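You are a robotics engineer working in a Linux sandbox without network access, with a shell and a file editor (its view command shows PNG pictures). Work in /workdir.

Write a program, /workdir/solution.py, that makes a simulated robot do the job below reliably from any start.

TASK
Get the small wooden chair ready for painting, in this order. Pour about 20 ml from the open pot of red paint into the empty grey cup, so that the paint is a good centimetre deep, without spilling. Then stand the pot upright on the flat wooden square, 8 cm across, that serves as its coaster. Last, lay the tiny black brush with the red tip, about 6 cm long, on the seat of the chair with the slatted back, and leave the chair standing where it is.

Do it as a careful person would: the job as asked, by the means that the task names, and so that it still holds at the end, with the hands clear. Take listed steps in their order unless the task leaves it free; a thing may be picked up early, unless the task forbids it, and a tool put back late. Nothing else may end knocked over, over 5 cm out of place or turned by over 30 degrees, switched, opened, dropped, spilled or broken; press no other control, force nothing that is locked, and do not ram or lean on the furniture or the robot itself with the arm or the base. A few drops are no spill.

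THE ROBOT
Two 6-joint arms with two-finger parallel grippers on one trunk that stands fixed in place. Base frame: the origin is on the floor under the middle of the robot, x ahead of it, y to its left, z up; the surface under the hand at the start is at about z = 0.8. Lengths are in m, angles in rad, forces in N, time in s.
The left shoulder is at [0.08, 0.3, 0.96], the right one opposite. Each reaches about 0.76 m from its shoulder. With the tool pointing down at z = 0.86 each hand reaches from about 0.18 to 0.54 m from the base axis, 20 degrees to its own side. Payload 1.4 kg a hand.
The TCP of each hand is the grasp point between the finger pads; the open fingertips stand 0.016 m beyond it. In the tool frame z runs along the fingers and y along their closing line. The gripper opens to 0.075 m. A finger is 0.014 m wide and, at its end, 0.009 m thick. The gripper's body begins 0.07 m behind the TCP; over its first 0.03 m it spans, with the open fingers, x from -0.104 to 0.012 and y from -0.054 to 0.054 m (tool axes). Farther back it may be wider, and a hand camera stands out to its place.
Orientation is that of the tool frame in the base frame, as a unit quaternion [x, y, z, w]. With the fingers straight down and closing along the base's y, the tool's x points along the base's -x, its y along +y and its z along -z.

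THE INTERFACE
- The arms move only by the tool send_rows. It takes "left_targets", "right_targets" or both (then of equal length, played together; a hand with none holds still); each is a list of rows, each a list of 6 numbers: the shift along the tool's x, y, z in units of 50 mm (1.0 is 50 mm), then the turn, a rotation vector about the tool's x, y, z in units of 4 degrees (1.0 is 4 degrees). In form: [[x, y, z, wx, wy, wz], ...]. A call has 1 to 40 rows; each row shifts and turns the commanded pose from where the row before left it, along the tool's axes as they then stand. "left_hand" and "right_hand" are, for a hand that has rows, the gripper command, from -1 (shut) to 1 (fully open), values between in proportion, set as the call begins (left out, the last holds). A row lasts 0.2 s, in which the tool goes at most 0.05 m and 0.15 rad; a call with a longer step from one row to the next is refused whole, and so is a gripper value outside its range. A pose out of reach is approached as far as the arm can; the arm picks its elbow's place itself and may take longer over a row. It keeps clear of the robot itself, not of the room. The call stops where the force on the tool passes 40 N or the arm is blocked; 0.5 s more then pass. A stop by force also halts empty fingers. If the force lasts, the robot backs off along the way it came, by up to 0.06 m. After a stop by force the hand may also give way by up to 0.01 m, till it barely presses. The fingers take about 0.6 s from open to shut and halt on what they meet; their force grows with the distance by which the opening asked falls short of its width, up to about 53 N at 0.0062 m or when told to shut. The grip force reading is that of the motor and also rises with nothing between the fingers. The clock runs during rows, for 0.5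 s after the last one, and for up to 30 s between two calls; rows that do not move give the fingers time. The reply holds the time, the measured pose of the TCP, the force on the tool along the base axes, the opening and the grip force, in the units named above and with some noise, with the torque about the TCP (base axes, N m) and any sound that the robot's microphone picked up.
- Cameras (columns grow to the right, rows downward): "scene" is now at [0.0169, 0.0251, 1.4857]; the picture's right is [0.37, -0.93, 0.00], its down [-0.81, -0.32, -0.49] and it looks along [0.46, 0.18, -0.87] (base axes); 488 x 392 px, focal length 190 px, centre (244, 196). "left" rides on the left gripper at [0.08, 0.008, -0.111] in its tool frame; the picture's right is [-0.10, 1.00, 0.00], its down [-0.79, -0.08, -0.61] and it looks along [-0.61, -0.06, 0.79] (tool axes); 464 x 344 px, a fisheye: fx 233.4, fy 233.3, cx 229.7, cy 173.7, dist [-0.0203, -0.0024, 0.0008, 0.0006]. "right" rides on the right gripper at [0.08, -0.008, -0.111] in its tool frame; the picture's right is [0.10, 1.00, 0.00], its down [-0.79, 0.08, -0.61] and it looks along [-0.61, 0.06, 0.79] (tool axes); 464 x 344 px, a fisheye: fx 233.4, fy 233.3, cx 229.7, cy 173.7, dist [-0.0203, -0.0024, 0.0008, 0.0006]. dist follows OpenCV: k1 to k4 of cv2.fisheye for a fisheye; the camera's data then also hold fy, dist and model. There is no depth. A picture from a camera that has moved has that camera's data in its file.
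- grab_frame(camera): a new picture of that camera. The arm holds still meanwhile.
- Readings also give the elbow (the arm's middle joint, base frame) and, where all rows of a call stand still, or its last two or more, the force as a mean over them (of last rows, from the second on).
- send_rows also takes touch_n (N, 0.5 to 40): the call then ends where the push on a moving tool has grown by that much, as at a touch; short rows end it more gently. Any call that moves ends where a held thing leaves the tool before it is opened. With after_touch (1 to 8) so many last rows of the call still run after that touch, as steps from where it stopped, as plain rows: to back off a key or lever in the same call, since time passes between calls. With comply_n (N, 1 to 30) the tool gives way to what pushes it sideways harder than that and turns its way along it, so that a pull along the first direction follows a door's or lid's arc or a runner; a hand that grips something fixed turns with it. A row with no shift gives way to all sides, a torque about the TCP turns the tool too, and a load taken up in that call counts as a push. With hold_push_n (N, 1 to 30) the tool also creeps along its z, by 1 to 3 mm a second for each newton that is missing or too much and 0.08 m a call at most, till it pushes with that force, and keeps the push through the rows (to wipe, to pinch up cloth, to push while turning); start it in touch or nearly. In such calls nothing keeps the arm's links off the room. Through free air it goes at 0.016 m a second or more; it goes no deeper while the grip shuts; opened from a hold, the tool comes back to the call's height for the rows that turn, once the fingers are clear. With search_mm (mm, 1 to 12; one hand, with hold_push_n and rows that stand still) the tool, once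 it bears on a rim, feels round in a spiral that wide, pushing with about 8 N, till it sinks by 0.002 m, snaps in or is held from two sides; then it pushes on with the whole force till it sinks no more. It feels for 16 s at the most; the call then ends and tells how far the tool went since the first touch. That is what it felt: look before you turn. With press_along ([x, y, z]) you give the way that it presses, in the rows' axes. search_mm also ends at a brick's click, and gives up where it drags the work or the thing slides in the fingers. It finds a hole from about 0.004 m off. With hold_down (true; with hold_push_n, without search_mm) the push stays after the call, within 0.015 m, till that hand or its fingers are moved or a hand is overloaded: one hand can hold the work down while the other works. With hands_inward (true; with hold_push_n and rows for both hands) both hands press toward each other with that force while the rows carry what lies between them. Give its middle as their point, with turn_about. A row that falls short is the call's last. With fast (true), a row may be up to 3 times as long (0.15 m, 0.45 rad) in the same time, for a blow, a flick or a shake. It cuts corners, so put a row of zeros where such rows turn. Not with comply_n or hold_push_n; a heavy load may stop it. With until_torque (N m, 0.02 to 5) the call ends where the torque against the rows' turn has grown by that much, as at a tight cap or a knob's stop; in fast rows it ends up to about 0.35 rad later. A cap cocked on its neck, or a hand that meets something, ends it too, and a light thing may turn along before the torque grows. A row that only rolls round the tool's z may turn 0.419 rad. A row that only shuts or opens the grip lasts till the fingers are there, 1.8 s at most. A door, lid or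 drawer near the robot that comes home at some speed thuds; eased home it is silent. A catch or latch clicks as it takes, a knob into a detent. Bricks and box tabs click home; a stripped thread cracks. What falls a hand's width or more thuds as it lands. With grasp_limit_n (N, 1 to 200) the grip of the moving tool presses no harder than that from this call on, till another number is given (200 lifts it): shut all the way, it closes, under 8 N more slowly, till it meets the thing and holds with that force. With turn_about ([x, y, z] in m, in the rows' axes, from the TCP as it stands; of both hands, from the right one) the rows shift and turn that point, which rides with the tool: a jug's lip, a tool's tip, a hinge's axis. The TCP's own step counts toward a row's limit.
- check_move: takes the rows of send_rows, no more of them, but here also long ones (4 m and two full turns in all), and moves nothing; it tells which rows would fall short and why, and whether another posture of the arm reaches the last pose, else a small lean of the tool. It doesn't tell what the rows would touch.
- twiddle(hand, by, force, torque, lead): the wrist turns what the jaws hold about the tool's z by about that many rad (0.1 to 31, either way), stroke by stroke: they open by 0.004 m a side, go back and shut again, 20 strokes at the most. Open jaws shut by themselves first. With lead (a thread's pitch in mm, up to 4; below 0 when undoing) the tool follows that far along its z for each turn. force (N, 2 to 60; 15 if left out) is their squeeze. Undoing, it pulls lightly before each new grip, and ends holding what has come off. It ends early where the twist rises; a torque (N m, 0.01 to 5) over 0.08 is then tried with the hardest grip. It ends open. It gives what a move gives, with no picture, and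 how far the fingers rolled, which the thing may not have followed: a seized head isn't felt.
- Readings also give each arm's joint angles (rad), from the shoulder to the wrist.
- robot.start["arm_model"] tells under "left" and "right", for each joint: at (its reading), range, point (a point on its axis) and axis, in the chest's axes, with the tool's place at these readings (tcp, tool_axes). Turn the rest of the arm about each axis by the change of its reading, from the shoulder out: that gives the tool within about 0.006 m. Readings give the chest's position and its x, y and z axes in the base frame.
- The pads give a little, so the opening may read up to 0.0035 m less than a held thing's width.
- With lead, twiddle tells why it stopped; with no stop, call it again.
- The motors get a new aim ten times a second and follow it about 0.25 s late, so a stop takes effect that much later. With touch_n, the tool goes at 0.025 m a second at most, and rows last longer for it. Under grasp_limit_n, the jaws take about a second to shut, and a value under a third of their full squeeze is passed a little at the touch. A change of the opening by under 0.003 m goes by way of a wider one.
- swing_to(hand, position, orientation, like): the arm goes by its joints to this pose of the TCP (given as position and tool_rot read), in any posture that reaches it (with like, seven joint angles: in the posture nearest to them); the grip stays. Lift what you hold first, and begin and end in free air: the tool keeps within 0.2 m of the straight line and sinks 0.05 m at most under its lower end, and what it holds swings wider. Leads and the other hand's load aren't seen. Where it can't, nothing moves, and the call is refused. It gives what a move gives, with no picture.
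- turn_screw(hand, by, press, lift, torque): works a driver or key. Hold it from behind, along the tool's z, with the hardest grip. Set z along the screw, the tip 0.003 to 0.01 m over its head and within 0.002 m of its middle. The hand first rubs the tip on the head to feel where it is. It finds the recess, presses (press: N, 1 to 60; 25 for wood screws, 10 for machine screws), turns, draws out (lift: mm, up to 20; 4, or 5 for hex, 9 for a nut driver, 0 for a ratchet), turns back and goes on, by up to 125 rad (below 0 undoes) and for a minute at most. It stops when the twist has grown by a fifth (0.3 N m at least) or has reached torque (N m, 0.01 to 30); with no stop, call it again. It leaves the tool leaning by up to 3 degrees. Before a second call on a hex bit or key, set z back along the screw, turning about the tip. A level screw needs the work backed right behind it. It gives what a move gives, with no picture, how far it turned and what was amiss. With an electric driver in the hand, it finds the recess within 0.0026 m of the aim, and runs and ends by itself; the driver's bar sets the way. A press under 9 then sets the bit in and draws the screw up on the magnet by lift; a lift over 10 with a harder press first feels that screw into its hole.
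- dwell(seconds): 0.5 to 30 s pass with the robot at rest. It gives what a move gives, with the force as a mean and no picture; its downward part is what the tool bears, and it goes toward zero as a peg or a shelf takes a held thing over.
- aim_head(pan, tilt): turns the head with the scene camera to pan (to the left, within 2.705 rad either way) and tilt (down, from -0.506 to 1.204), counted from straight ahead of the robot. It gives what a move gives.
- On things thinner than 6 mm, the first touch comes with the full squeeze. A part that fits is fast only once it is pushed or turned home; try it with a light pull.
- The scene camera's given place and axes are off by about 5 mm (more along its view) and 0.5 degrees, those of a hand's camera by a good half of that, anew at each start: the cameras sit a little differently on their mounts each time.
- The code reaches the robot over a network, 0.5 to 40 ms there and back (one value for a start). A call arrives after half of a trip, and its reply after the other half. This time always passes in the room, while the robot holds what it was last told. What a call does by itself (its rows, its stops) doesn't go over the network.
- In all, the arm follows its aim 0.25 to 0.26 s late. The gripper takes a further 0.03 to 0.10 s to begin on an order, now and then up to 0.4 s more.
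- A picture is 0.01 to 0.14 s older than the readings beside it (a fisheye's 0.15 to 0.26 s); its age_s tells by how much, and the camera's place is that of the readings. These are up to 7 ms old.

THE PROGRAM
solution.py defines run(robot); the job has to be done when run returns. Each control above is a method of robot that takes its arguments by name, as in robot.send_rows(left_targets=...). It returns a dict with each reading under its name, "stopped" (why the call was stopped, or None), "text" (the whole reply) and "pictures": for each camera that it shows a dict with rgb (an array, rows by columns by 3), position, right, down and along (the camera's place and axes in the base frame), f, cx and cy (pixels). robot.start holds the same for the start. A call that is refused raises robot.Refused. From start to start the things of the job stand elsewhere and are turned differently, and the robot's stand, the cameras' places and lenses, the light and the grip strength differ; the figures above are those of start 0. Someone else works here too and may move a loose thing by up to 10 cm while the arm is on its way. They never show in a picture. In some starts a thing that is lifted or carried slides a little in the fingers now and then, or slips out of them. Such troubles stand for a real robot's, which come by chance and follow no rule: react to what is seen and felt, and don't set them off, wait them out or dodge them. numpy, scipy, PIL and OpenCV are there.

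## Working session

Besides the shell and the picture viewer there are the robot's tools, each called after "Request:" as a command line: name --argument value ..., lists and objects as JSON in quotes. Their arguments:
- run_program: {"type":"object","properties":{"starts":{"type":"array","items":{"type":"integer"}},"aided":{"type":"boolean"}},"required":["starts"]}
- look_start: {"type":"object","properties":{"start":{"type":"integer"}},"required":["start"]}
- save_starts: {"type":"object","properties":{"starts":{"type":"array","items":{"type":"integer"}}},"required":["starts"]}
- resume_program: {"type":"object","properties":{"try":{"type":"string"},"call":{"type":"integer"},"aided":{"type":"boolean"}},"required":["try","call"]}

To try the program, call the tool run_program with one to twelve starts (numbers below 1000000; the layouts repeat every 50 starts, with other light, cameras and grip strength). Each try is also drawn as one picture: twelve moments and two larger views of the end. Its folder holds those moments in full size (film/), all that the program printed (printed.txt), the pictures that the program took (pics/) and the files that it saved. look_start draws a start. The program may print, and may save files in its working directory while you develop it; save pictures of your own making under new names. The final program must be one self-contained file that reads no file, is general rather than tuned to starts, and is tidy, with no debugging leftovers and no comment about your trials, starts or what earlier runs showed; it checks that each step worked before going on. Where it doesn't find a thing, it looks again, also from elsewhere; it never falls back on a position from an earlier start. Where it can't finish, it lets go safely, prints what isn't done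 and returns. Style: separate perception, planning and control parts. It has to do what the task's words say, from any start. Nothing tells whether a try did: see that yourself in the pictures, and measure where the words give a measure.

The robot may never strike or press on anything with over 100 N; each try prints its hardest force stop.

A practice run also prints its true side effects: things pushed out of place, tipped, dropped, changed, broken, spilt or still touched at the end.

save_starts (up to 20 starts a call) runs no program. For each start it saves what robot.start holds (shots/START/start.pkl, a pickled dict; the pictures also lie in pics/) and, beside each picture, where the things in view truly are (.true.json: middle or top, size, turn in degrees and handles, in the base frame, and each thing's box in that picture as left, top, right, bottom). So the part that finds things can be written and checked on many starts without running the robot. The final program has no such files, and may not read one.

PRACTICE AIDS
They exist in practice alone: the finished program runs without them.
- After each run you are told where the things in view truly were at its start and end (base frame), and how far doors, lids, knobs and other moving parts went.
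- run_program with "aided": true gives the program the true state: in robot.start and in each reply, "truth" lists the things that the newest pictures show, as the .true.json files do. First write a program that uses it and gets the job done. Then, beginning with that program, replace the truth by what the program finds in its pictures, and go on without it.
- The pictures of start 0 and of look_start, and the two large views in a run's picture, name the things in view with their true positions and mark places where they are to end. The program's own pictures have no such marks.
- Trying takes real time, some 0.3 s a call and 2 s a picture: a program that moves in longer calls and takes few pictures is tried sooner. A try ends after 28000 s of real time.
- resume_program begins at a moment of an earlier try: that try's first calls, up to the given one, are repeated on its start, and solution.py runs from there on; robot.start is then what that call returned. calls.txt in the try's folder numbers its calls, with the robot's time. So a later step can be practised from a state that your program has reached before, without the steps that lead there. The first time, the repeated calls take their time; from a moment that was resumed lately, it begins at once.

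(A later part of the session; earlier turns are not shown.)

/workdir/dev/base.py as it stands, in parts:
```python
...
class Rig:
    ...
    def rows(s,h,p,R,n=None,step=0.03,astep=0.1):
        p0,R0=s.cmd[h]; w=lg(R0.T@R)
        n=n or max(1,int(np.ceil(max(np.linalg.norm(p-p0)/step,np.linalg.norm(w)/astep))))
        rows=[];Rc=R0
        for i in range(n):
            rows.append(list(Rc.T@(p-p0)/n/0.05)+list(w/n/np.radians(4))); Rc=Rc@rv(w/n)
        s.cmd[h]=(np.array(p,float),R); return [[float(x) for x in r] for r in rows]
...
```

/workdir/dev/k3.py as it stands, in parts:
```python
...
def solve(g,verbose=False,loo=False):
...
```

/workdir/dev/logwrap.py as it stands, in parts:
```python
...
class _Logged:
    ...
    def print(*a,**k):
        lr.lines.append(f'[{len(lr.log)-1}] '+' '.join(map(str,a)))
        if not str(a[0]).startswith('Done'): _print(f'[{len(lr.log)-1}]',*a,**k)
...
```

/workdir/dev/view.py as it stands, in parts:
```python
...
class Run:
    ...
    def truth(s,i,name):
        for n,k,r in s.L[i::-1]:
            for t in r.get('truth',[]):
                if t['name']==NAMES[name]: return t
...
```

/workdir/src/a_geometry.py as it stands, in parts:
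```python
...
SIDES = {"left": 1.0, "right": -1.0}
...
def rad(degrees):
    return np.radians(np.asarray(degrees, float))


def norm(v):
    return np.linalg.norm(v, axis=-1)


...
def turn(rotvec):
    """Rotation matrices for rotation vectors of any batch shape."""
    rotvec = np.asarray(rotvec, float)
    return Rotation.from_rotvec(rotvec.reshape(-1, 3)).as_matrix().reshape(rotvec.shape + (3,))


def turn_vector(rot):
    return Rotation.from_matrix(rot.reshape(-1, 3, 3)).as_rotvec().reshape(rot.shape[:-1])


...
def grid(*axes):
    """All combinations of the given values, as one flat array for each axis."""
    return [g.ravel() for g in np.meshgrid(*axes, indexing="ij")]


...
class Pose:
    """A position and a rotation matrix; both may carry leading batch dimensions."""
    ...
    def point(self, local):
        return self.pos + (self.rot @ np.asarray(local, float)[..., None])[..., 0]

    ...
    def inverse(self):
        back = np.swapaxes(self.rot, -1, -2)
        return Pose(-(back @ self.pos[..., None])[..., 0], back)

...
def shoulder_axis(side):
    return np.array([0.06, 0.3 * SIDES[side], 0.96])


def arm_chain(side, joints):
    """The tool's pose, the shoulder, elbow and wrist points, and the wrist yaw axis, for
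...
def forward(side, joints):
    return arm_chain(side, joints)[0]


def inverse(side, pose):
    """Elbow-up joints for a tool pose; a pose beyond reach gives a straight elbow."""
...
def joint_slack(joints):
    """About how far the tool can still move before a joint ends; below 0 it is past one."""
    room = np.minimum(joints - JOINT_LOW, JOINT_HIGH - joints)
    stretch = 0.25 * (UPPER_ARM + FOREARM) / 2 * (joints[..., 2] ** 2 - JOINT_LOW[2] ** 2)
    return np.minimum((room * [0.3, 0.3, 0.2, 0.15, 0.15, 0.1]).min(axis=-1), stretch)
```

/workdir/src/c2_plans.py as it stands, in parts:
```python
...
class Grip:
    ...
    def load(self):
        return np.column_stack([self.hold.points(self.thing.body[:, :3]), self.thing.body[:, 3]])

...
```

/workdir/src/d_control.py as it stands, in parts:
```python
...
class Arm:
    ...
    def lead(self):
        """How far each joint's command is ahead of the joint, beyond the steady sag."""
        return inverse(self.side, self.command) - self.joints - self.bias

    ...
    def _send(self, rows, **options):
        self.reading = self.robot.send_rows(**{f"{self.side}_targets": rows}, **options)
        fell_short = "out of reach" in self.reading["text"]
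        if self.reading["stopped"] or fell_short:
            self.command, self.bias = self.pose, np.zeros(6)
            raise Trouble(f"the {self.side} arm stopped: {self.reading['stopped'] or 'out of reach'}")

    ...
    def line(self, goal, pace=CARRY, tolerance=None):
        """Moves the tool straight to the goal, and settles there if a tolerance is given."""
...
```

```bash
cd /workdir && cat runs/010_start13/notes.txt | head -60; cat dev/lib.py dev/data.py dev/al2.py; cat runs/010_start13/printed.txt | tail -20
```

```text
[6] scene pot[455.,-91.,-2.] cup[576.,-1.,-21.] coaster[567.,-215.,7.] brush[428.,169.,173.] chair[496.,310.,178.]
[6] fetch pot right pitch 10 lean 0 stop None
[9] sight pot 0.42 vis 1.00 d[-9.8,-17.6,-4.5] r[-1.5,4.,-0.] w75.1
[11] sight pot 0.55 vis 1.00 d[6.2,2.7,1.5] r[-0.6,1.8,-0.] w75.1
[13] sight pot 0.58 vis 1.00 d[2.6,2.3,1.9] r[-0.1,0.4,-0.] w75.1
[20] hold pot 0.61 vis 0.89 d[-2.1,-1.,1.3] r[-0.4,0.4,0.] w45.5
[22] hold pot 0.43 vis 0.89 d[-0.5,-0.4,-0.1] r[-0.1,0.1,0.] w45.5
[22] sight cup 0.83 vis 0.84 d[-5.1,-11.8,-29.4] r[0.1,3.,0.] w45.5
[24] hold pot 0.47 vis 0.89 d[0.5,-0.,-0.2] r[-0.1,-0.1,-0.1] w45.5
[24] sight cup 0.79 vis 1.00 d[6.8,5.7,5.9] r[0.9,2.,-0.] w45.5
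[27] hold pot 0.38 vis 0.89 d[-0.2,-0.2,-0.2] r[-0.1,0.,-0.] w45.5
[27] sight cup 0.83 vis 0.87 d[-0.2,6.9,7.7] r[-1.2,1.9,0.1] w45.5
[27] tilt [38.2,38.6]
[29] hold pot 0.40 vis 0.89 d[-0.5,0.1,0.2] r[-0.1,0.1,0.] w45.5
[29] sight cup 0.91 vis 0.87 d[-2.4,0.7,-1.1] r[-0.4,-0.1,0.] w45.5
[29] tilt [44.6,44.9]
[31] hold pot 0.40 vis 0.89 d[0.1,0.,-0.1] r[0.2,-0.,0.1] w45.4
[31] sight cup 0.81 vis 0.84 d[1.2,1.,-4.] r[-0.1,1.,0.] w45.4
[31] tilt [50.9,52.1]
[33] hold pot 0.40 vis 0.89 d[0.1,-0.2,-0.1] r[-0.2,0.,-0.1] w45.4
[33] sight cup 0.61 vis 0.86 d[-3.1,-3.6,1.5] r[-0.9,1.9,0.1] w45.4
[33] tilt [52.5,54.6]
[35] Trying again: the right arm stopped: stopped in row 21 (right hand): the arm was blocked; the commanded pose is now the measured one.
[37] scene cup[576.,-1.,-21.] coaster[567.,-215.,7.] brush[428.,169.,174.] chair[496.,310.,178.]
[37] fetch pot right pitch 10 lean 1 stop None
[39] hold pot 0.41 vis 0.89 d[0.2,-0.1,-0.] r[0.1,-0.1,-0.] w45.4
[39] sight cup 0.79 vis 0.92 d[-5.4,3.5,-23.3] r[-0.9,3.4,0.] w45.4
[39] Trying again: the cup is not where it was expected.
[41] scene coaster[567.,-215.,7.] brush[428.,169.,173.] chair[496.,310.,178.] cup[711.,97.,-18.]
[41] Trying again: there is no way to bring the pot to the cup.
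[43] scene coaster[568.,-215.,7.] brush[428.,169.,174.] chair[496.,310.,178.] cup[547.,10.,-25.]
[43] fetch pot right pitch 10 lean 1 stop None
[45] hold pot 0.43 vis 0.89 d[0.,0.1,-0.] r[0.1,0.3,0.1] w45.4
[45] sight cup 0.53 vis 1.00 d[17.2,-19.7,-21.9] r[-2.9,6.,0.] w45.4
[45] Trying again: the right arm cannot go straight to [ 0.568 -0.005  0.914].
[47] scene coaster[568.,-215.,7.] brush[428.,169.,173.] chair[496.,310.,178.] cup[547.,10.,-25.]
[47] fetch pot right pitch 10 lean 0 stop None
[49] hold pot 0.48 vis 0.89 d[0.3,0.2,0.4] r[0.,-0.1,-0.] w45.4
[49] sight cup 0.47 vis 0.89 d[19.,-20.8,-21.4] r[-2.3,1.8,0.] w45.4
[51] hold pot 0.47 vis 0.89 d[-0.2,0.3,-0.2] r[-0.,-0.1,-0.] w45.4
[51] sight cup 0.62 vis 1.00 d[9.9,8.2,3.] r[-1.1,4.2,-0.1] w45.4
[51] Trying again: the right arm cannot go straight to [0.597 0.015 0.878].
[53] scene coaster[568.,-215.,7.] brush[427.,169.,174.] chair[496.,310.,178.] cup[548.,10.,-25.]
[53] fetch pot right pitch 10 lean 0 stop None
[55] hold pot 0.44 vis 0.89 d[0.1,-0.2,0.5] r[0.,0.2,0.] w45.4
[55] sight cup 0.53 vis 0.92 d[16.5,-18.5,-21.9] r[-3.,6.1,0.] w45.4
[55] Trying again: the right arm cannot go straight to [ 0.568 -0.005  0.914].
[69] touch [2.,1.2,-0.2]
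[70] eased [2.,1.3,0.6]
[73] sight pot 0.54 vis 1.00 d[-2.5,-0.8,-3.6] r[-2.5,5.3,-0.] w74.9
[76] Not done: pouring the paint; standing the pot on its coaster; laying the brush on the chair.
cpu 28
from tools import *
import sys,time,glob
for f in sorted(glob.glob('/workdir/src/[a-e]*.py')): exec(compile(open(f).read(),f,'exec'))
NAMES={'pot':'pot of red paint','cup':'paint mixing cup','coaster':'seat blank','brush':'stubby brush','chair':'small wooden chair'}
MODELS={m.name:m for m in (POT,CUP,COASTER,BRUSH,CHAIR)}
def tpose(T,n):
    t=T.get(NAMES[n])
    if t is None: return None
    p=on_table(t['centre'][0],t['centre'][1],rad(t['yaw']))
    return p@Pose(np.zeros(3),yawed(np.pi/2))@Pose(np.array([.007,0,0])) if n=='chair' else p
def overlay(shot,items,centre=None,r=50,out=300,pic=None):
    pic=pic or Picture(shot)
    c=pic.project(items[0][1].point(items[0][0].middle) if centre is None else centre)
    im=crop(shot['rgb'],c[0],c[1],r,out).copy(); k=out/(2*r)
    for (m,pose),col in zip(items,[(0,255,0),(0,160,255),(255,255,0),(255,0,255),(0,255,255)]*3):
        s,_,_=visible_outline(pic,m,pose)
        if len(s):
            for u in (pic.project(pose.points(s[:,:3]))-c)*k+out/2: cv2.circle(im,(int(round(u[0])),int(round(u[1]))),1,col,-1)
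    return im
np.set_printoptions(precision=3,suppress=True,linewidth=170)
from tools import *
import os
RUNS={0:'006_start0',**{s:f'007_start{s}' for s in range(1,11)}}
def build():
    D={}
    for s,r in RUNS.items():
        L=logpics(r); N=pickle.load(open(f'runs/{r}/notes.pkl','rb'))
        T={}
        for n,k,x in L:
            for t in x.get('truth',[]): T.setdefault(t['name'],t)
        views=[]
        for i,lab in N:
            cam=L[i][1]['camera']; views.append((lab,cam,L[i][2]['pictures'][cam],{k:v for k,v in L[i-1][2].items() if k not in('pictures','truth')}))
        D[s]=dict(truth=T,scene=frames(L,'scene',1)[0][1],views=views,start=L[0][2])
    pickle.dump(D,open('dev/data.pkl','wb'))
if not os.path.exists('dev/data.pkl'): build()
D=pickle.load(open('dev/data.pkl','rb'))
from dev.view import *
def refit(R,verbose=True):
    out=[]
    for j,m,e,cup,a in R.sights(thing='cup'):
        hold=[x for x in R.sights(j,'pot')]
        if not hold or hold[0][3] is None or cup is None: continue
        P=Picture(R.shot(j)); arm=a[3]; tool=unplain(arm[2]); h=hand_balls(arm[3]); P=P.behind(Balls(tool.points(h[:,:3]),h[:,3]+.002))
        x=track(P,POT,hold[0][3],.004,IN_HAND); y=track(P.behind(body_balls({POT:hold[0][3]})),CUP,cup,.008,FROM_HAND)
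        if not(x and y): print(j,'fail'); continue
        pot,cup=x.pose,y.pose; p=R.truth(j,'pot'); c=R.truth(j,'cup'); Y=yawed(azimuth_of(np.cross(UP,tool.axis(1)))+np.pi)
        est=(align(UP,cup.axis(2)).T@(pot.point([0,0,POT_HEIGHT/2])-cup.point([0,0,CUP_HEIGHT/2])))@Y
        tr=(np.array(p['centre'])-np.array(c['centre']))@Y
        out.append([j,np.degrees(angle_between(pot.axis(2),cup.axis(2))),p.get('tilt',0),*((est-tr)*1000),x.score,y.score])
    return np.array(out)
if __name__=='__main__': print(np.round(refit(Run(sys.argv[1])),2))
[35] Trying again: the right arm stopped: stopped in row 21 (right hand): the arm was blocked; the commanded pose is now the measured one.
[39] Trying again: the cup is not where it was expected.
[41] Trying again: there is no way to bring the pot to the cup.
[45] Trying again: the right arm cannot go straight to [ 0.568 -0.005  0.914].
[51] Trying again: the right arm cannot go straight to [0.597 0.015 0.878].
[55] Trying again: the right arm cannot go straight to [ 0.568 -0.005  0.914].
[76] Not done: pouring the paint; standing the pot on its coaster; laying the brush on the chair.
```

View /workdir/runs/010_start13/film.png

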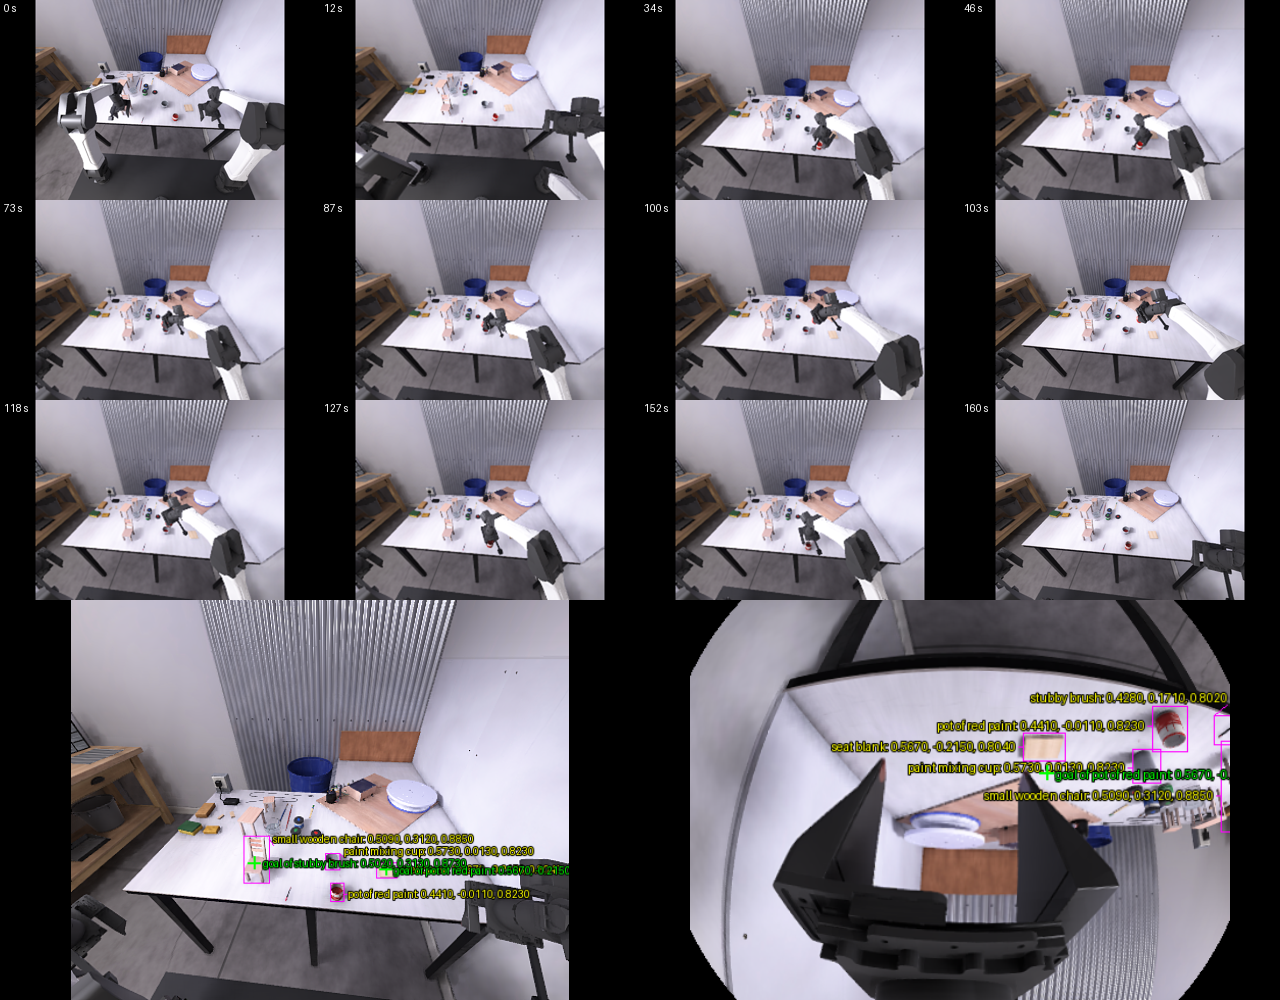

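```bash
cd /workdir && python -m dev.view 010_start13 22,24,27,29,31,33,39,45 60 && cat > dev/j1.py <<'E'
from dev.view import *
R=Run(sys.argv[1]); side=sys.argv[2]
for i in range(int(sys.argv[3]),int(sys.argv[4])):
    n,k,r=R.L[i]
    if f'{side}_position' not in r: continue
    pose=Pose(np.array(r[f'{side}_position']),Rotation.from_quat(r[f'{side}_tool_rot']).as_matrix())
    q=inverse(side,pose)
    p=R.truth(i,'pot'); c=R.truth(i,'cup')
    print(i,n,len(k.get(f'{side}_targets',[])),pose.pos,q,round(joint_slack(q)*1000,1),np.array(r[f'{side}_contact_force']),np.array(p['centre'])-c['centre'],p.get('tilt'),c['centre'],r.get('stopped'))
E
python -m dev.j1 010_start13 right 21 40
```

```text
21 send_rows 36 [ 0.544 -0.042  0.972] [ 0.418  0.681  0.81   0.766  0.34  -0.402] 39.8 [-6.8 -1.9 -2.8] [-0.036 -0.025  0.157] 37 [0.576, -0.003, 0.823] None
23 send_rows 10 [ 0.564 -0.023  0.903] [ 0.426  0.861  0.762  0.666  0.365 -0.386] 34.9 [-4.5 -2.8 -1.3] [-0.015 -0.009  0.086] 36 [0.576, -0.003, 0.823] None
25 send_rows 13 [0.593 0.009 0.878] [ 0.449  1.159  0.304  0.821  0.376 -0.347] 3.4 [7.2 2.7 2.3] [0.011 0.022 0.068] 37 [0.576, -0.003, 0.823] None
26 send_rows 15 [0.585 0.003 0.867] [ 0.432  0.979  0.729  0.509  0.421 -0.324] 31.7 [-0.7  0.5 -2.2] [0.005 0.002 0.052] 40 [0.573, 0.013, 0.823] None
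28 send_rows 23 [0.592 0.011 0.886] [ 0.429  0.922  0.824  0.357  0.453 -0.276] 41.2 [ 4.4  3.5 -0.9] [0.012 0.012 0.074] 47 [0.573, 0.013, 0.823] None
30 send_rows 16 [0.587 0.011 0.884] [ 0.421  0.839  1.058  0.088  0.483 -0.228] 69.6 [ 5.7  2.7 -1.9] [0.007 0.011 0.075] 53 [0.573, 0.013, 0.823] None
32 send_rows 8 [0.588 0.011 0.878] [ 0.416  0.848  1.076  0.049  0.498 -0.218] 72.1 [ 1.7  0.8 -1.2] [0.007 0.011 0.069] 54 [0.573, 0.013, 0.823] None
34 dwell 0 [0.588 0.011 0.878] [ 0.416  0.848  1.075  0.05   0.498 -0.218] 72.0 [ 3.   1.5 -1.4] [0.008 0.011 0.07 ] 54 [0.573, 0.013, 0.823] None
35 send_rows 21 [ 0.55  -0.006  0.825] [ 0.461  1.339  0.078  1.123  0.362 -0.331] -24.4 [ 3.9  2.  -2.7] [0.011 0.012 0.087] 36 [0.573, 0.013, 0.823] stopped in row 21 (right hand): the arm was blocked; the commanded pose is now the measured one
36 send_rows 8 [ 0.546 -0.026  0.889] [ 0.43   0.907  0.696  0.799  0.377 -0.358] 28.7 [-15.   -4.6  -2.3] [-0.05  -0.034  0.066] 32 [0.573, 0.013, 0.823] None
38 send_rows 11 [ 0.543 -0.041  0.974] [ 0.417  0.658  0.852  0.728  0.354 -0.407] 44.2 [-0.5 -0.5 -3. ] [-0.034 -0.04   0.159] 38 [0.573, 0.013, 0.823] None
```

View /workdir/pics/a.png

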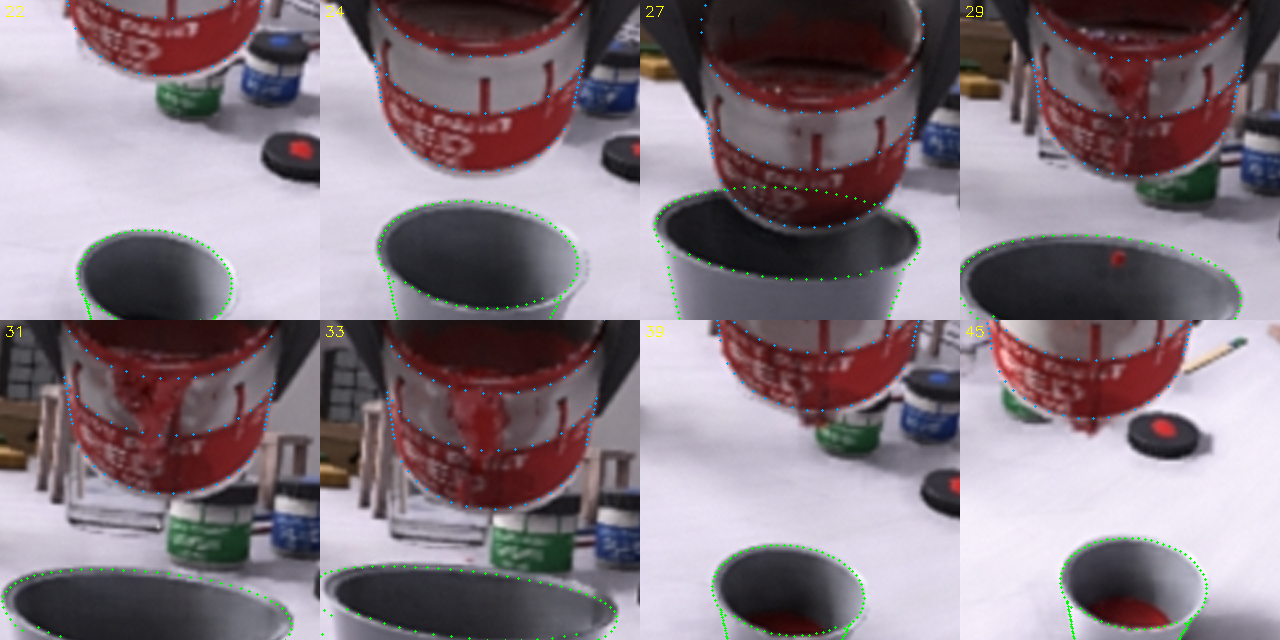

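```bash
cd /workdir && cat > /tmp/x.py <<'E'
from dev.view import *
R=Run('010_start13')
for i in (23,25,26,34,35,36):
    n,k,r=R.L[i]; print(i,r['right_joint angles'],r['right_position'],r['right_elbow'],r['time_s'])
print(R.L[35][2]['text'])
print(R.L[0][2]['arm_model']['right'])
# replay commands
cmd=None
def pose_of(r): return Pose(np.array(r['right_position']),Rotation.from_quat(r['right_tool_rot']).as_matrix())
cmd=pose_of(R.L[0][2])
for i,(n,k,r) in enumerate(R.L[:37]):
    if n=='send_rows' and 'right_targets' in k:
        for j,row in enumerate(k['right_targets']):
            row=np.array(row); cmd=cmd@Pose(row[:3]*.05,turn(row[3:]*rad(4)))
            if i in(25,26,35): print(i,j,cmd.pos,inverse('right',cmd))
        if r['stopped']: cmd=pose_of(r)
E
python /tmp/x.py 2>&1 || (cp /tmp/x.py dev/x.py; python -m dev.x)
```

```text
23 [0.426, 0.862, 0.0, 0.998, 0.668, 1.206, -0.387] [0.5644, -0.0228, 0.9031] [0.2609, -0.2068, 1.1328] 60.0
25 [0.449, 1.155, 0.0, 0.55, 0.819, 1.194, -0.347] [0.5932, 0.009, 0.8779] [0.2946, -0.1859, 1.0674] 63.6
26 [0.431, 0.979, 0.0, 0.969, 0.51, 1.15, -0.325] [0.5845, 0.0025, 0.867] [0.276, -0.202, 1.1061] 67.2
34 [0.415, 0.848, 0.0, 1.316, 0.049, 1.075, -0.218] [0.5882, 0.0109, 0.8785] [0.2578, -0.2122, 1.1337] 86.5
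35 [0.461, 1.354, 0.0, 0.288, 1.14, 1.208, -0.332] [0.5505, -0.0057, 0.8253] [0.3093, -0.1753, 1.0165] 91.8
36 [0.429, 0.906, 0.0, 0.937, 0.798, 1.194, -0.36] [0.5459, -0.0256, 0.8891] [0.2701, -0.2024, 1.1228] 93.9
time_s: 91.8
left_position: [0.148, 0.4995, 1.0058]
left_tool_rot: [-0.53, 0.817, 0.127, 0.19]
left_contact_force: [0.4, 0.8, 0.4]
left_wrist_torque: [0.01, 0.0, -0.01]
left_gripper_width: 0.0752
left_grasp_force: 0.1
left_joint angles: [-1.15, -0.463, 0.0, 2.096, 1.047, 1.578, 0.0]
left_elbow: [0.0199, 0.213, 1.1964]
right_position: [0.5505, -0.0057, 0.8253]
right_tool_rot: [-0.403, 0.88, 0.188, 0.165]
right_contact_force: [3.9, 2.0, -2.7]
right_wrist_torque: [-0.08, 0.11, 0.04]
right_gripper_width: 0.0454
right_grasp_force: 30.5
right_joint angles: [0.461, 1.354, 0.0, 0.288, 1.14, 1.208, -0.332]
right_elbow: [0.3093, -0.1753, 1.0165]
right joints allow a turn about the tool's z of: [0.0, -1.745]
chest position: [-0.0001, -0.0001, 0.9601]
chest axes: [[1.0, 0.0, 0.0], [0.0, 1.0, 0.0], [0.0, 0.0, 1.0]]
head pan, tilt: [0.099, 0.621]
stops so far: 1
stopped in row 21 (right hand): the arm was blocked; the commanded pose is now the measured one
{'at': [-0.00419, 0.46845, 0.0, 1.60727, 1.0554, 1.5769, -0.00419], 'range': [[-2.58309, 3.01942], [-1.53589, 2.05949], [0.0, 0.0], [0.03491, 3.05433], [-1.53589, 1.53589], [0.03491, 3.10669], [-2.05949, 2.05949]], 'point': [[0.06, -0.3, -0.0409], [0.08, -0.3001, 0.0], [0.08, -0.3001, 0.0], [0.1992, -0.3006, 0.2356], [0.4426, -0.3016, 0.1696], [0.4829, -0.3018, 0.096], [0.4438, -0.3018, 0.0603]], 'axis': [[0.0, 0.0, 1.0], [0.0041, 1.0, 0.0], [0.0, 0.0, 0.0], [0.0041, 1.0, 0.0], [0.0041, 1.0, 0.0], [-0.9999, 0.0041, -0.0105], [0.0105, -0.0062, -0.9999]], 'slides': [False, False, False, False, False, False, False], 'tcp':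 [0.4012, -0.3026, -0.0712], 'tool_axes': [[-0.9999, 0.0, -0.0105], [0.0001, 1.0, -0.0062], [0.0105, -0.0062, -0.9999]]}
25 0 [ 0.567 -0.016  0.903] [ 0.432  0.884  0.726  0.67   0.374 -0.383]
25 1 [ 0.569 -0.014  0.9  ] [ 0.434  0.904  0.699  0.683  0.375 -0.38 ]
25 2 [ 0.571 -0.011  0.897] [ 0.436  0.93   0.664  0.692  0.376 -0.375]
25 3 [ 0.574 -0.007  0.894] [ 0.439  0.957  0.626  0.703  0.377 -0.37 ]
25 4 [ 0.577 -0.004  0.891] [ 0.441  0.986  0.585  0.715  0.378 -0.366]
25 5 [ 0.58  -0.001  0.888] [ 0.443  1.015  0.542  0.729  0.38  -0.361]
25 6 [0.583 0.003 0.885] [ 0.446  1.047  0.493  0.746  0.381 -0.357]
25 7 [0.586 0.006 0.882] [ 0.448  1.081  0.441  0.764  0.382 -0.352]
25 8 [0.588 0.008 0.879] [ 0.45   1.111  0.392  0.783  0.383 -0.349]
25 9 [0.589 0.01  0.878] [ 0.451  1.133  0.356  0.797  0.384 -0.347]
25 10 [0.59  0.011 0.877] [ 0.452  1.147  0.333  0.806  0.384 -0.345]
25 11 [0.591 0.012 0.876] [ 0.452  1.155  0.32   0.811  0.385 -0.344]
25 12 [0.591 0.012 0.876] [ 0.453  1.158  0.316  0.812  0.385 -0.344]
26 0 [0.592 0.012 0.884] [ 0.45   1.13   0.344  0.793  0.386 -0.343]
26 1 [0.592 0.009 0.887] [ 0.445  1.094  0.408  0.753  0.39  -0.34 ]
26 2 [0.593 0.008 0.887] [ 0.442  1.073  0.453  0.719  0.394 -0.338]
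26 3 [0.593 0.008 0.887] [ 0.441  1.055  0.492  0.689  0.398 -0.335]
26 4 [0.592 0.007 0.887] [ 0.439  1.039  0.528  0.66   0.402 -0.333]
26 5 [0.592 0.007 0.887] [ 0.438  1.024  0.561  0.632  0.406 -0.33 ]
26 6 [0.592 0.007 0.887] [ 0.436  1.01   0.593  0.606  0.41  -0.328]
26 7 [0.592 0.007 0.887] [ 0.435  0.997  0.622  0.579  0.414 -0.325]
26 8 [0.592 0.007 0.887] [ 0.434  0.984  0.651  0.554  0.418 -0.322]
26 9 [0.592 0.006 0.887] [ 0.432  0.972  0.678  0.529  0.422 -0.32 ]
26 10 [0.591 0.006 0.887] [ 0.431  0.964  0.698  0.51   0.425 -0.317]
26 11 [0.591 0.006 0.888] [ 0.431  0.958  0.712  0.497  0.427 -0.316]
26 12 [0.591 0.006 0.888] [ 0.43   0.954  0.721  0.488  0.429 -0.315]
26 13 [0.591 0.006 0.888] [ 0.43   0.952  0.726  0.484  0.43  -0.314]
26 14 [0.591 0.006 0.888] [ 0.43   0.951  0.728  0.482  0.43  -0.314]
35 0 [0.591 0.012 0.884] [ 0.414  0.85   1.052  0.065  0.503 -0.215]
35 1 [0.591 0.011 0.884] [ 0.413  0.86   1.023  0.105  0.505 -0.218]
35 2 [0.591 0.011 0.884] [ 0.414  0.87   0.989  0.153  0.496 -0.226]
35 3 [0.591 0.012 0.884] [ 0.421  0.884  0.946  0.206  0.483 -0.235]
35 4 [0.591 0.014 0.884] [ 0.426  0.9    0.9    0.261  0.475 -0.245]
35 5 [0.591 0.014 0.884] [ 0.429  0.918  0.851  0.316  0.467 -0.254]
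35 6 [0.591 0.015 0.884] [ 0.432  0.938  0.8    0.371  0.459 -0.263]
35 7 [0.592 0.015 0.884] [ 0.435  0.961  0.744  0.429  0.45  -0.271]
35 8 [0.592 0.015 0.884] [ 0.438  0.985  0.684  0.487  0.442 -0.279]
35 9 [0.592 0.016 0.884] [ 0.441  1.013  0.619  0.548  0.433 -0.287]
35 10 [0.592 0.016 0.883] [ 0.444  1.046  0.544  0.614  0.425 -0.294]
35 11 [0.592 0.017 0.883] [ 0.447  1.084  0.461  0.683  0.416 -0.302]
35 12 [0.593 0.017 0.883] [ 0.45   1.131  0.358  0.762  0.407 -0.308]
35 13 [0.593 0.018 0.883] [ 0.454  1.22   0.17   0.883  0.398 -0.315]
35 14 [0.573 0.008 0.842] [ 0.457  1.311  0.1    1.006  0.389 -0.321]
35 15 [0.569 0.006 0.849] [ 0.46   1.295  0.1    1.03   0.38  -0.327]
35 16 [0.567 0.005 0.855] [ 0.462  1.283  0.1    1.049  0.373 -0.332]
35 17 [0.565 0.004 0.856] [ 0.464  1.279  0.1    1.062  0.368 -0.335]
35 18 [0.563 0.004 0.855] [ 0.465  1.278  0.1    1.07   0.364 -0.337]
35 19 [0.562 0.003 0.855] [ 0.466  1.278  0.1    1.075  0.363 -0.338]
35 20 [0.562 0.003 0.855] [ 0.466  1.278  0.1    1.077  0.362 -0.338]
```

```bash
cd /workdir && cat > dev/m1.py <<'E'
from dev.view import *
def pose_of(r,side): return Pose(np.array(r[f'{side}_position']),Rotation.from_quat(r[f'{side}_tool_rot']).as_matrix())
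def extract(name):
    L=pickle.load(open(f'runs/{name}/log.pkl','rb')); out={}
    for side in SIDES:
        cmd=pose_of(L[0][2],side); q0=inverse(side,cmd); rows=[]
        for i,(n,k,r) in enumerate(L):
            if n=='send_rows' and f'{side}_targets' in k:
                C=[inverse(side,cmd)]
                for row in k[f'{side}_targets']:
                    row=np.array(row); cmd=cmd@Pose(row[:3]*.05,turn(row[3:]*rad(4))); C.append(inverse(side,cmd))
                q=inverse(side,pose_of(r,side))
                rows.append(dict(i=i,C=np.array(C),q0=q0,q=q,w=r[f'{side}_gripper_width'],stopped=bool(r['stopped']),f=np.array(r[f'{side}_contact_force']),hand=k.get(f'{side}_hand')))
                q0=q
                if r['stopped'] or 'out of reach' in r['text']: cmd=pose_of(r,side)
        out[side]=rows
    return out
if __name__=='__main__':
    D={}
    for d in sorted(glob.glob('runs/*')):
        if int(d[5:8])>=6: D[d[5:]]=extract(d[5:])
    pickle.dump(D,open('dev/moves.pkl','wb'))
    import matplotlib; matplotlib.use('Agg'); import matplotlib.pyplot as plt
    names=[n for n in D if n[:3] in('010','008')]
    fig,ax=plt.subplots(len(names),6,figsize=(18,2.2*len(names)))
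    for a,n in zip(ax,names):
        for side,mk in(('left','x'),('right','o')):
            for m in D[n][side]:
                if m['stopped'] or len(m['C'])<3: continue
                tool,sh,el,wr,_=arm_chain(side,m['q']); lead=m['C'][-1]-m['q']; mv=m['C'][-1]-m['C'][max(-6,-len(m['C']))]; tot=m['q']-m['q0']
                r=lambda p:norm((p-shoulder_axis(side))[:2])
                X=[r(tool.pos),r(wr)+.3*r(tool.pos),r(wr)-r(el)+.3*(r(tool.pos)-r(el)),r(tool.pos)-r(wr),m['q'][4],m['q'][5]]
                for j in range(6):
                    if abs(tot[j])>.01 and abs(mv[j])>.002: a[j].plot(X[j],lead[j]*1000,mk,ms=3,color=('r' if mv[j]>0 else 'b') if not .04<m['w']<.052 else ('orange' if mv[j]>0 else 'c'))
        a[0].set_ylabel(n)
    for a in ax.ravel(): a.grid(); a.set_ylim(-40,40)
    plt.tight_layout(); plt.savefig('pics/a.png',dpi=80)
E
python -m dev.m1
```

```text
Traceback (most recent call last):
  File "/workdir/dev/m1.py", line 23, in <module>
    import matplotlib; matplotlib.use('Agg'); import matplotlib.pyplot as plt
    ^^^^^^^^^^^^^^^^^
ModuleNotFoundError: No module named 'matplotlib'
```

View /workdir/pics/a.png

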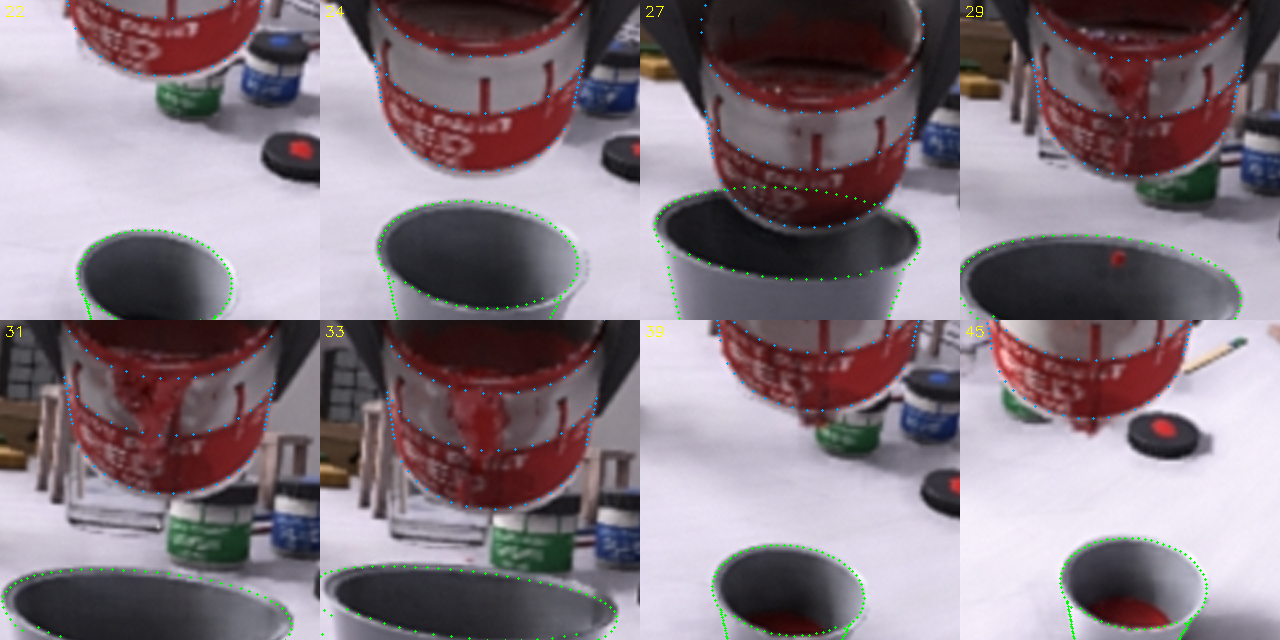

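```bash
cd /workdir && cat > dev/plot.py <<'E'
import numpy as np,cv2
class Ax:
    def __init__(s,xr,yr,w=260,h=180,title=''):
        s.im=np.full((h,w,3),255,np.uint8); s.xr,s.yr,s.w,s.h=xr,yr,w,h
        for v in np.linspace(*yr,9): cv2.line(s.im,(0,s.p(0,v)[1]),(w,s.p(0,v)[1]),(120,120,120) if abs(v)<1e-9 else (225,225,225),1)
        cv2.rectangle(s.im,(0,0),(w-1,h-1),(0,0,0),1); cv2.putText(s.im,title,(3,12),0,.4,(0,0,0),1,cv2.LINE_AA)
    def p(s,x,y): return int((x-s.xr[0])/(s.xr[1]-s.xr[0])*s.w),int((s.yr[1]-y)/(s.yr[1]-s.yr[0])*s.h)
    def dot(s,x,y,c,fill=True): cv2.circle(s.im,s.p(x,y),2,c,-1 if fill else 1)
def save(grid,path='pics/a.png'): cv2.imwrite(path,np.vstack([np.hstack([a.im for a in r]) for r in grid])[...,::-1])
E
python - <<'E'
s=open('/workdir/dev/m1.py').read()
a=s.index("    import matplotlib")
s=s[:a]+'''    from dev.plot import *
    names=[n for n in D if n[:3] in('010','008')]; G=[]
    for n in names:
        a=[Ax(xr,(-40,40),title=f'{n} j{j}') for j,xr in enumerate([(.1,.7),(.1,.8),(.1,.4),(-.1,.25),(-1,1)])]; G.append(a)
        for side in SIDES:
            for m in D[n][side]:
                if m['stopped'] or len(m['C'])<3: continue
                tool,sh,el,wr,_=arm_chain(side,m['q']); lead=m['C'][-1]-m['q']; mv=m['C'][-1]-m['C'][max(-6,-len(m['C']))]; tot=m['q']-m['q0']
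                r=lambda p:norm((p-shoulder_axis(side))[:2])
                X=[r(tool.pos),r(wr)+.3*r(tool.pos),r(wr)-r(el)+.3*(r(tool.pos)-r(el)),r(tool.pos)-r(wr),m['q'][4],m['q'][5]]
                for j in range(5):
                    if abs(tot[j])>.01 and abs(mv[j])>.001: a[j].dot(X[j],lead[j]*1000,((255,0,0) if mv[j]>0 else (0,0,255)) if not .04<m['w']<.052 else ((255,160,0) if mv[j]>0 else (0,200,200)),side=='right')
    save(G)
'''
open('/workdir/dev/m1.py','w').write(s)
E
python -m dev.m1
```

```text
(no output)
```

View /workdir/pics/a.png

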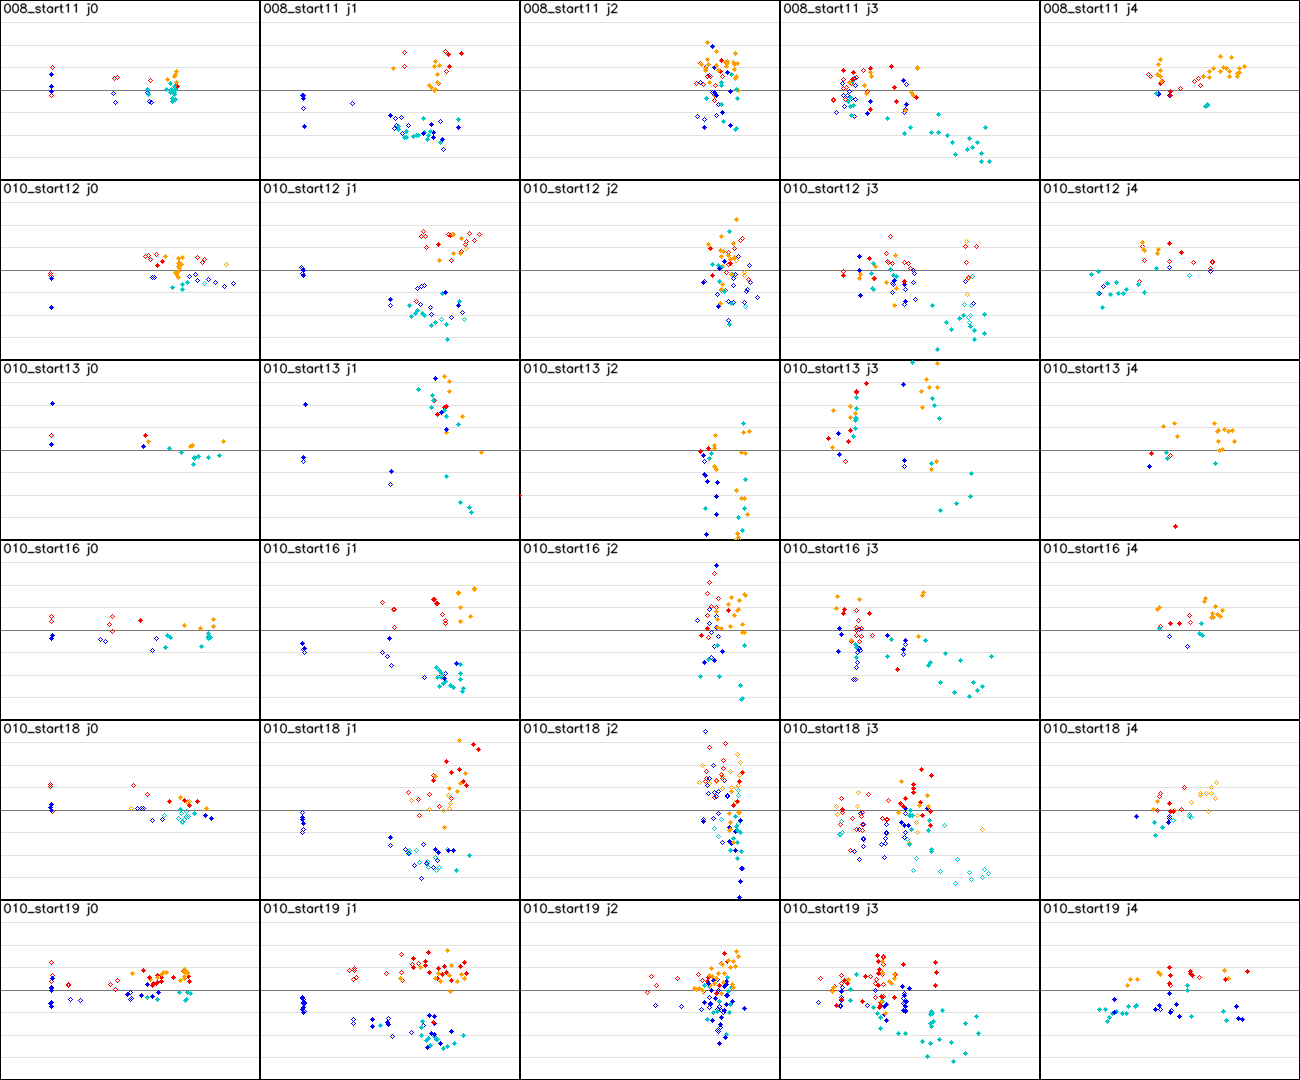

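```bash
cd /workdir && cat > dev/m2.py <<'E'
from dev.lib import *
D=pickle.load(open('dev/moves.pkl','rb'))
def jac(side,q):
    p=forward(side,q); e=forward(side,q+1e-5*np.eye(6))
    return np.hstack([e.pos-p.pos,turn_vector(e.rot@p.rot.T)]).T/1e-5,p
def levers(side,q,local):
    # d(height)/dq of points: elbow, wrist, hand com, tcp
    def H(q):
        t,s,e,w,_=arm_chain(side,q); return np.stack([e[...,2],w[...,2],t.point(local)[...,2],t.pos[...,2]],-1)
    return (H(q+1e-5*np.eye(6))-H(q))/1e-5   # 6x4
def sense_of(m):
    # direction in which each joint slid at the end of the call (0: unknown)
    C=m['C']; s=np.zeros(6)
    for j in range(6):
        c=C[:,j]; d=np.diff(c); k=np.flatnonzero(np.abs(d)>2e-5)
        if not len(k): continue
        sg=np.sign(d[k[-1]]); back=np.flatnonzero(d*sg<-1e-4); st=back[-1]+1 if len(back) else 0
        run=(c[-1]-c[st])*sg
        if (st==0 and (m['q'][j]-m['q0'][j])*sg>.004) or run>.06: s[j]=sg
    return s
def table(n,side):
    out=[]
    for m in D[n][side]:
        if m['stopped']: break
        if len(m['C'])<6 or len(m['C'])>40: continue
        if norm(forward(side,m['C'][-1]).pos-forward(side,m['C'][-2]).pos)>.004: continue
        J,p=jac(side,m['q']); 
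        out.append(dict(i=m['i'],q=m['q'],lead=m['C'][-1]-m['q'],s=sense_of(m),J=J,p=p.pos,L=levers(side,m['q'],np.array([-.044,0,-.14])),pot=.04<m['w']<.052,n=len(m['C']),f=m['f']))
    return out
if __name__=='__main__':
  for n in D:
    if n[:3] not in('008','009','010'): continue
    for side in SIDES:
        T=table(n,side)
        if len(T)<15: continue
        A=[];y=[];JJ=[]
        for t in T:
            tau=t['L']@[.6,.9,1.,.08*t['pot']]
            r=t['p']-[.4,.3*SIDES[side],.886]; M=np.eye(6); M[:3,3:]=np.cross(np.eye(3),r).T
            G=np.linalg.solve(t['J'],M)
            for j in np.flatnonzero(t['s']):
                a=np.zeros(6+18); a[:6]=G[j]; a[6+j]=tau[j]; a[12+j]=t['s'][j]; a[18+j]=t['s'][j]*abs(tau[j]); A.append(a); y.append(t['lead'][j]); JJ.append(j)
        A=np.array(A);y=np.array(y);JJ=np.array(JJ); w=np.ones(len(y))
        pr=np.r_[[.005]*3,[.01]*3,[.1]*6,[.01]*6,[.1]*6]
        for _ in range(5):
            x=np.linalg.solve(A.T@(A*w[:,None])/.003**2+np.diag(pr**-2),A.T@(w*y)/.003**2); e=y-A@x; w=1/(1+(e/.005)**2)
        f=lambda v:np.array2string(np.round(v*1000).astype(int),separator=',').replace(' ','')
        print(n,side[0],len(T),'d',f(x[:6]),'sag',f(x[7:11]),'b',f(x[12:18]),'c',f(x[19:23]),'rms',np.round([1000*np.sqrt(np.mean(e[JJ==j]**2)) for j in range(6)],1))
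E
python -m dev.m2
```

```text
008_start11 r 29 d [1,2,0,5,-4,0] sag [7,-15,109,72] b [4,8,4,5,7,3] c [6,6,83,71] rms [1.7 3.8 6.4 4.9 3.  3.1]
009_start16 l 90 d [-1,0,-1,1,0,2] sag [5,3,49,-41] b [3,4,-7,0,3,4] c [11,25,169,2] rms [2.1 5.4 8.7 6.3 2.2 4. ]
009_start16 r 47 d [1,0,1,0,1,0] sag [6,-2,110,49] b [3,4,3,2,4,4] c [12,4,11,15] rms [1.9 4.8 7.3 5.3 3.1 3.5]
009_start19 l 40 d [0,1,0,2,3,2] sag [10,-12,112,22] b [2,1,0,2,2,3] c [14,13,186,9] rms [ 2.1 10.4 12.6 19.7  2.7  2.4]
009_start19 r 30 d [1,1,2,3,-6,2] sag [3,-2,144,-4] b [3,-1,0,5,5,5] c [17,9,45,14] rms [1.1 2.2 3.9 5.3 3.1 3.4]
010_start12 l 52 d [1,0,-1,-1,0,-2] sag [6,1,77,113] b [5,1,2,4,4,4] c [14,7,31,42] rms [1.9 3.  6.5 5.9 3.6 3. ]
010_start12 r 41 d [1,-1,1,4,-4,0] sag [-1,-3,206,87] b [4,-2,0,-1,6,4] c [18,9,85,143] rms [2.4 4.2 7.3 6.2 3.8 3. ]
010_start13 r 17 d [-2,0,-1,0,6,-1] sag [2,19,106,17] b [3,-2,-3,3,8,1] c [20,20,72,2] rms [1.3 5.7 8.8 6.7 4.7 4.4]
010_start16 l 33 d [-1,1,-1,2,1,-1] sag [5,3,38,6] b [3,7,-2,6,3,3] c [6,21,-29,1] rms [2.3 3.4 6.4 6.7 2.8 1.6]
010_start16 r 37 d [0,0,0,3,1,-1] sag [5,6,32,46] b [3,4,-11,6,4,4] c [14,46,137,43] rms [1.6 4.5 6.  6.1 3.  2.9]
010_start18 l 75 d [-1,1,0,1,1,2] sag [6,-5,200,-5] b [3,3,4,4,3,3] c [11,3,45,35] rms [2.7 4.1 7.7 5.4 2.9 3.1]
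010_start18 r 47 d [0,0,0,-1,-1,-1] sag [6,4,-1,-8] b [3,-3,3,3,4,4] c [19,8,58,-5] rms [1.1 4.6 8.1 5.9 2.7 2.1]
010_start19 l 37 d [0,-1,0,-3,1,0] sag [6,3,-34,15] b [3,0,-2,4,5,3] c [19,21,61,16] rms [2.7 3.1 4.3 3.7 2.7 3.6]
010_start19 r 89 d [0,0,1,0,-2,2] sag [2,7,17,21] b [4,-1,-17,3,6,6] c [16,47,119,99] rms [2.4 3.7 5.9 6.3 3.7 3.4]
```

```bash
cd /workdir && cat > dev/m3.py <<'E'
from dev.lib import *
E=[]
for d in sorted(glob.glob(f'runs/{sys.argv[1]}*')):
    N=pickle.load(open(d+'/notes.pkl','rb'))
    e=np.array([[a[0],*a[1],a[2],i] for i,k,a in N if k=='moved' and a[3]])
    E.append(e)
    big=e[(e[:,0]<.02)&(norm(e[:,1:4])>6.5)]
    print(d,' '.join(f'[{int(b[5])}]({b[1]:.0f},{b[2]:.0f},{b[3]:.0f})' for b in big))
E=np.vstack(E)
for p in np.unique(E[:,0]):
    e=E[E[:,0]==p]; print(p,len(e),'rms',np.sqrt((e[:,1:4]**2).mean(0)),'mean',e[:,1:4].mean(0),'z pct',np.percentile(e[:,3],[1,5,50,95,99]))
E
python -m dev.m3 010
```

```text
runs/010_start12 [18](-2,1,-11) [35](3,-4,6)
runs/010_start13 [12](5,3,2) [15](-6,-2,-6) [26](-6,-3,-9) [36](4,2,26)
runs/010_start16 [64](-5,-0,-5) [70](3,1,6)
runs/010_start18 [17](-3,-0,-6) [19](0,-1,7) [123](-2,-1,-7)
runs/010_start19 
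0.0025 36 rms [1.228 0.776 2.016] mean [-0.458 -0.173  0.15 ] z pct [-7.083 -2.184  0.408  2.252  2.812]
0.006 115 rms [1.755 1.193 2.348] mean [ 0.092  0.139 -0.641] z pct [-5.786 -4.983 -0.432  2.368  3.368]
0.014 103 rms [1.785 1.171 3.502] mean [-0.089 -0.278  0.292] z pct [-5.871 -3.949  0.098  3.986  7.168]
0.028 80 rms [1.48  1.094 2.263] mean [-0.292 -0.095  0.373] z pct [-5.309 -3.013  0.657  3.962  5.257]
```

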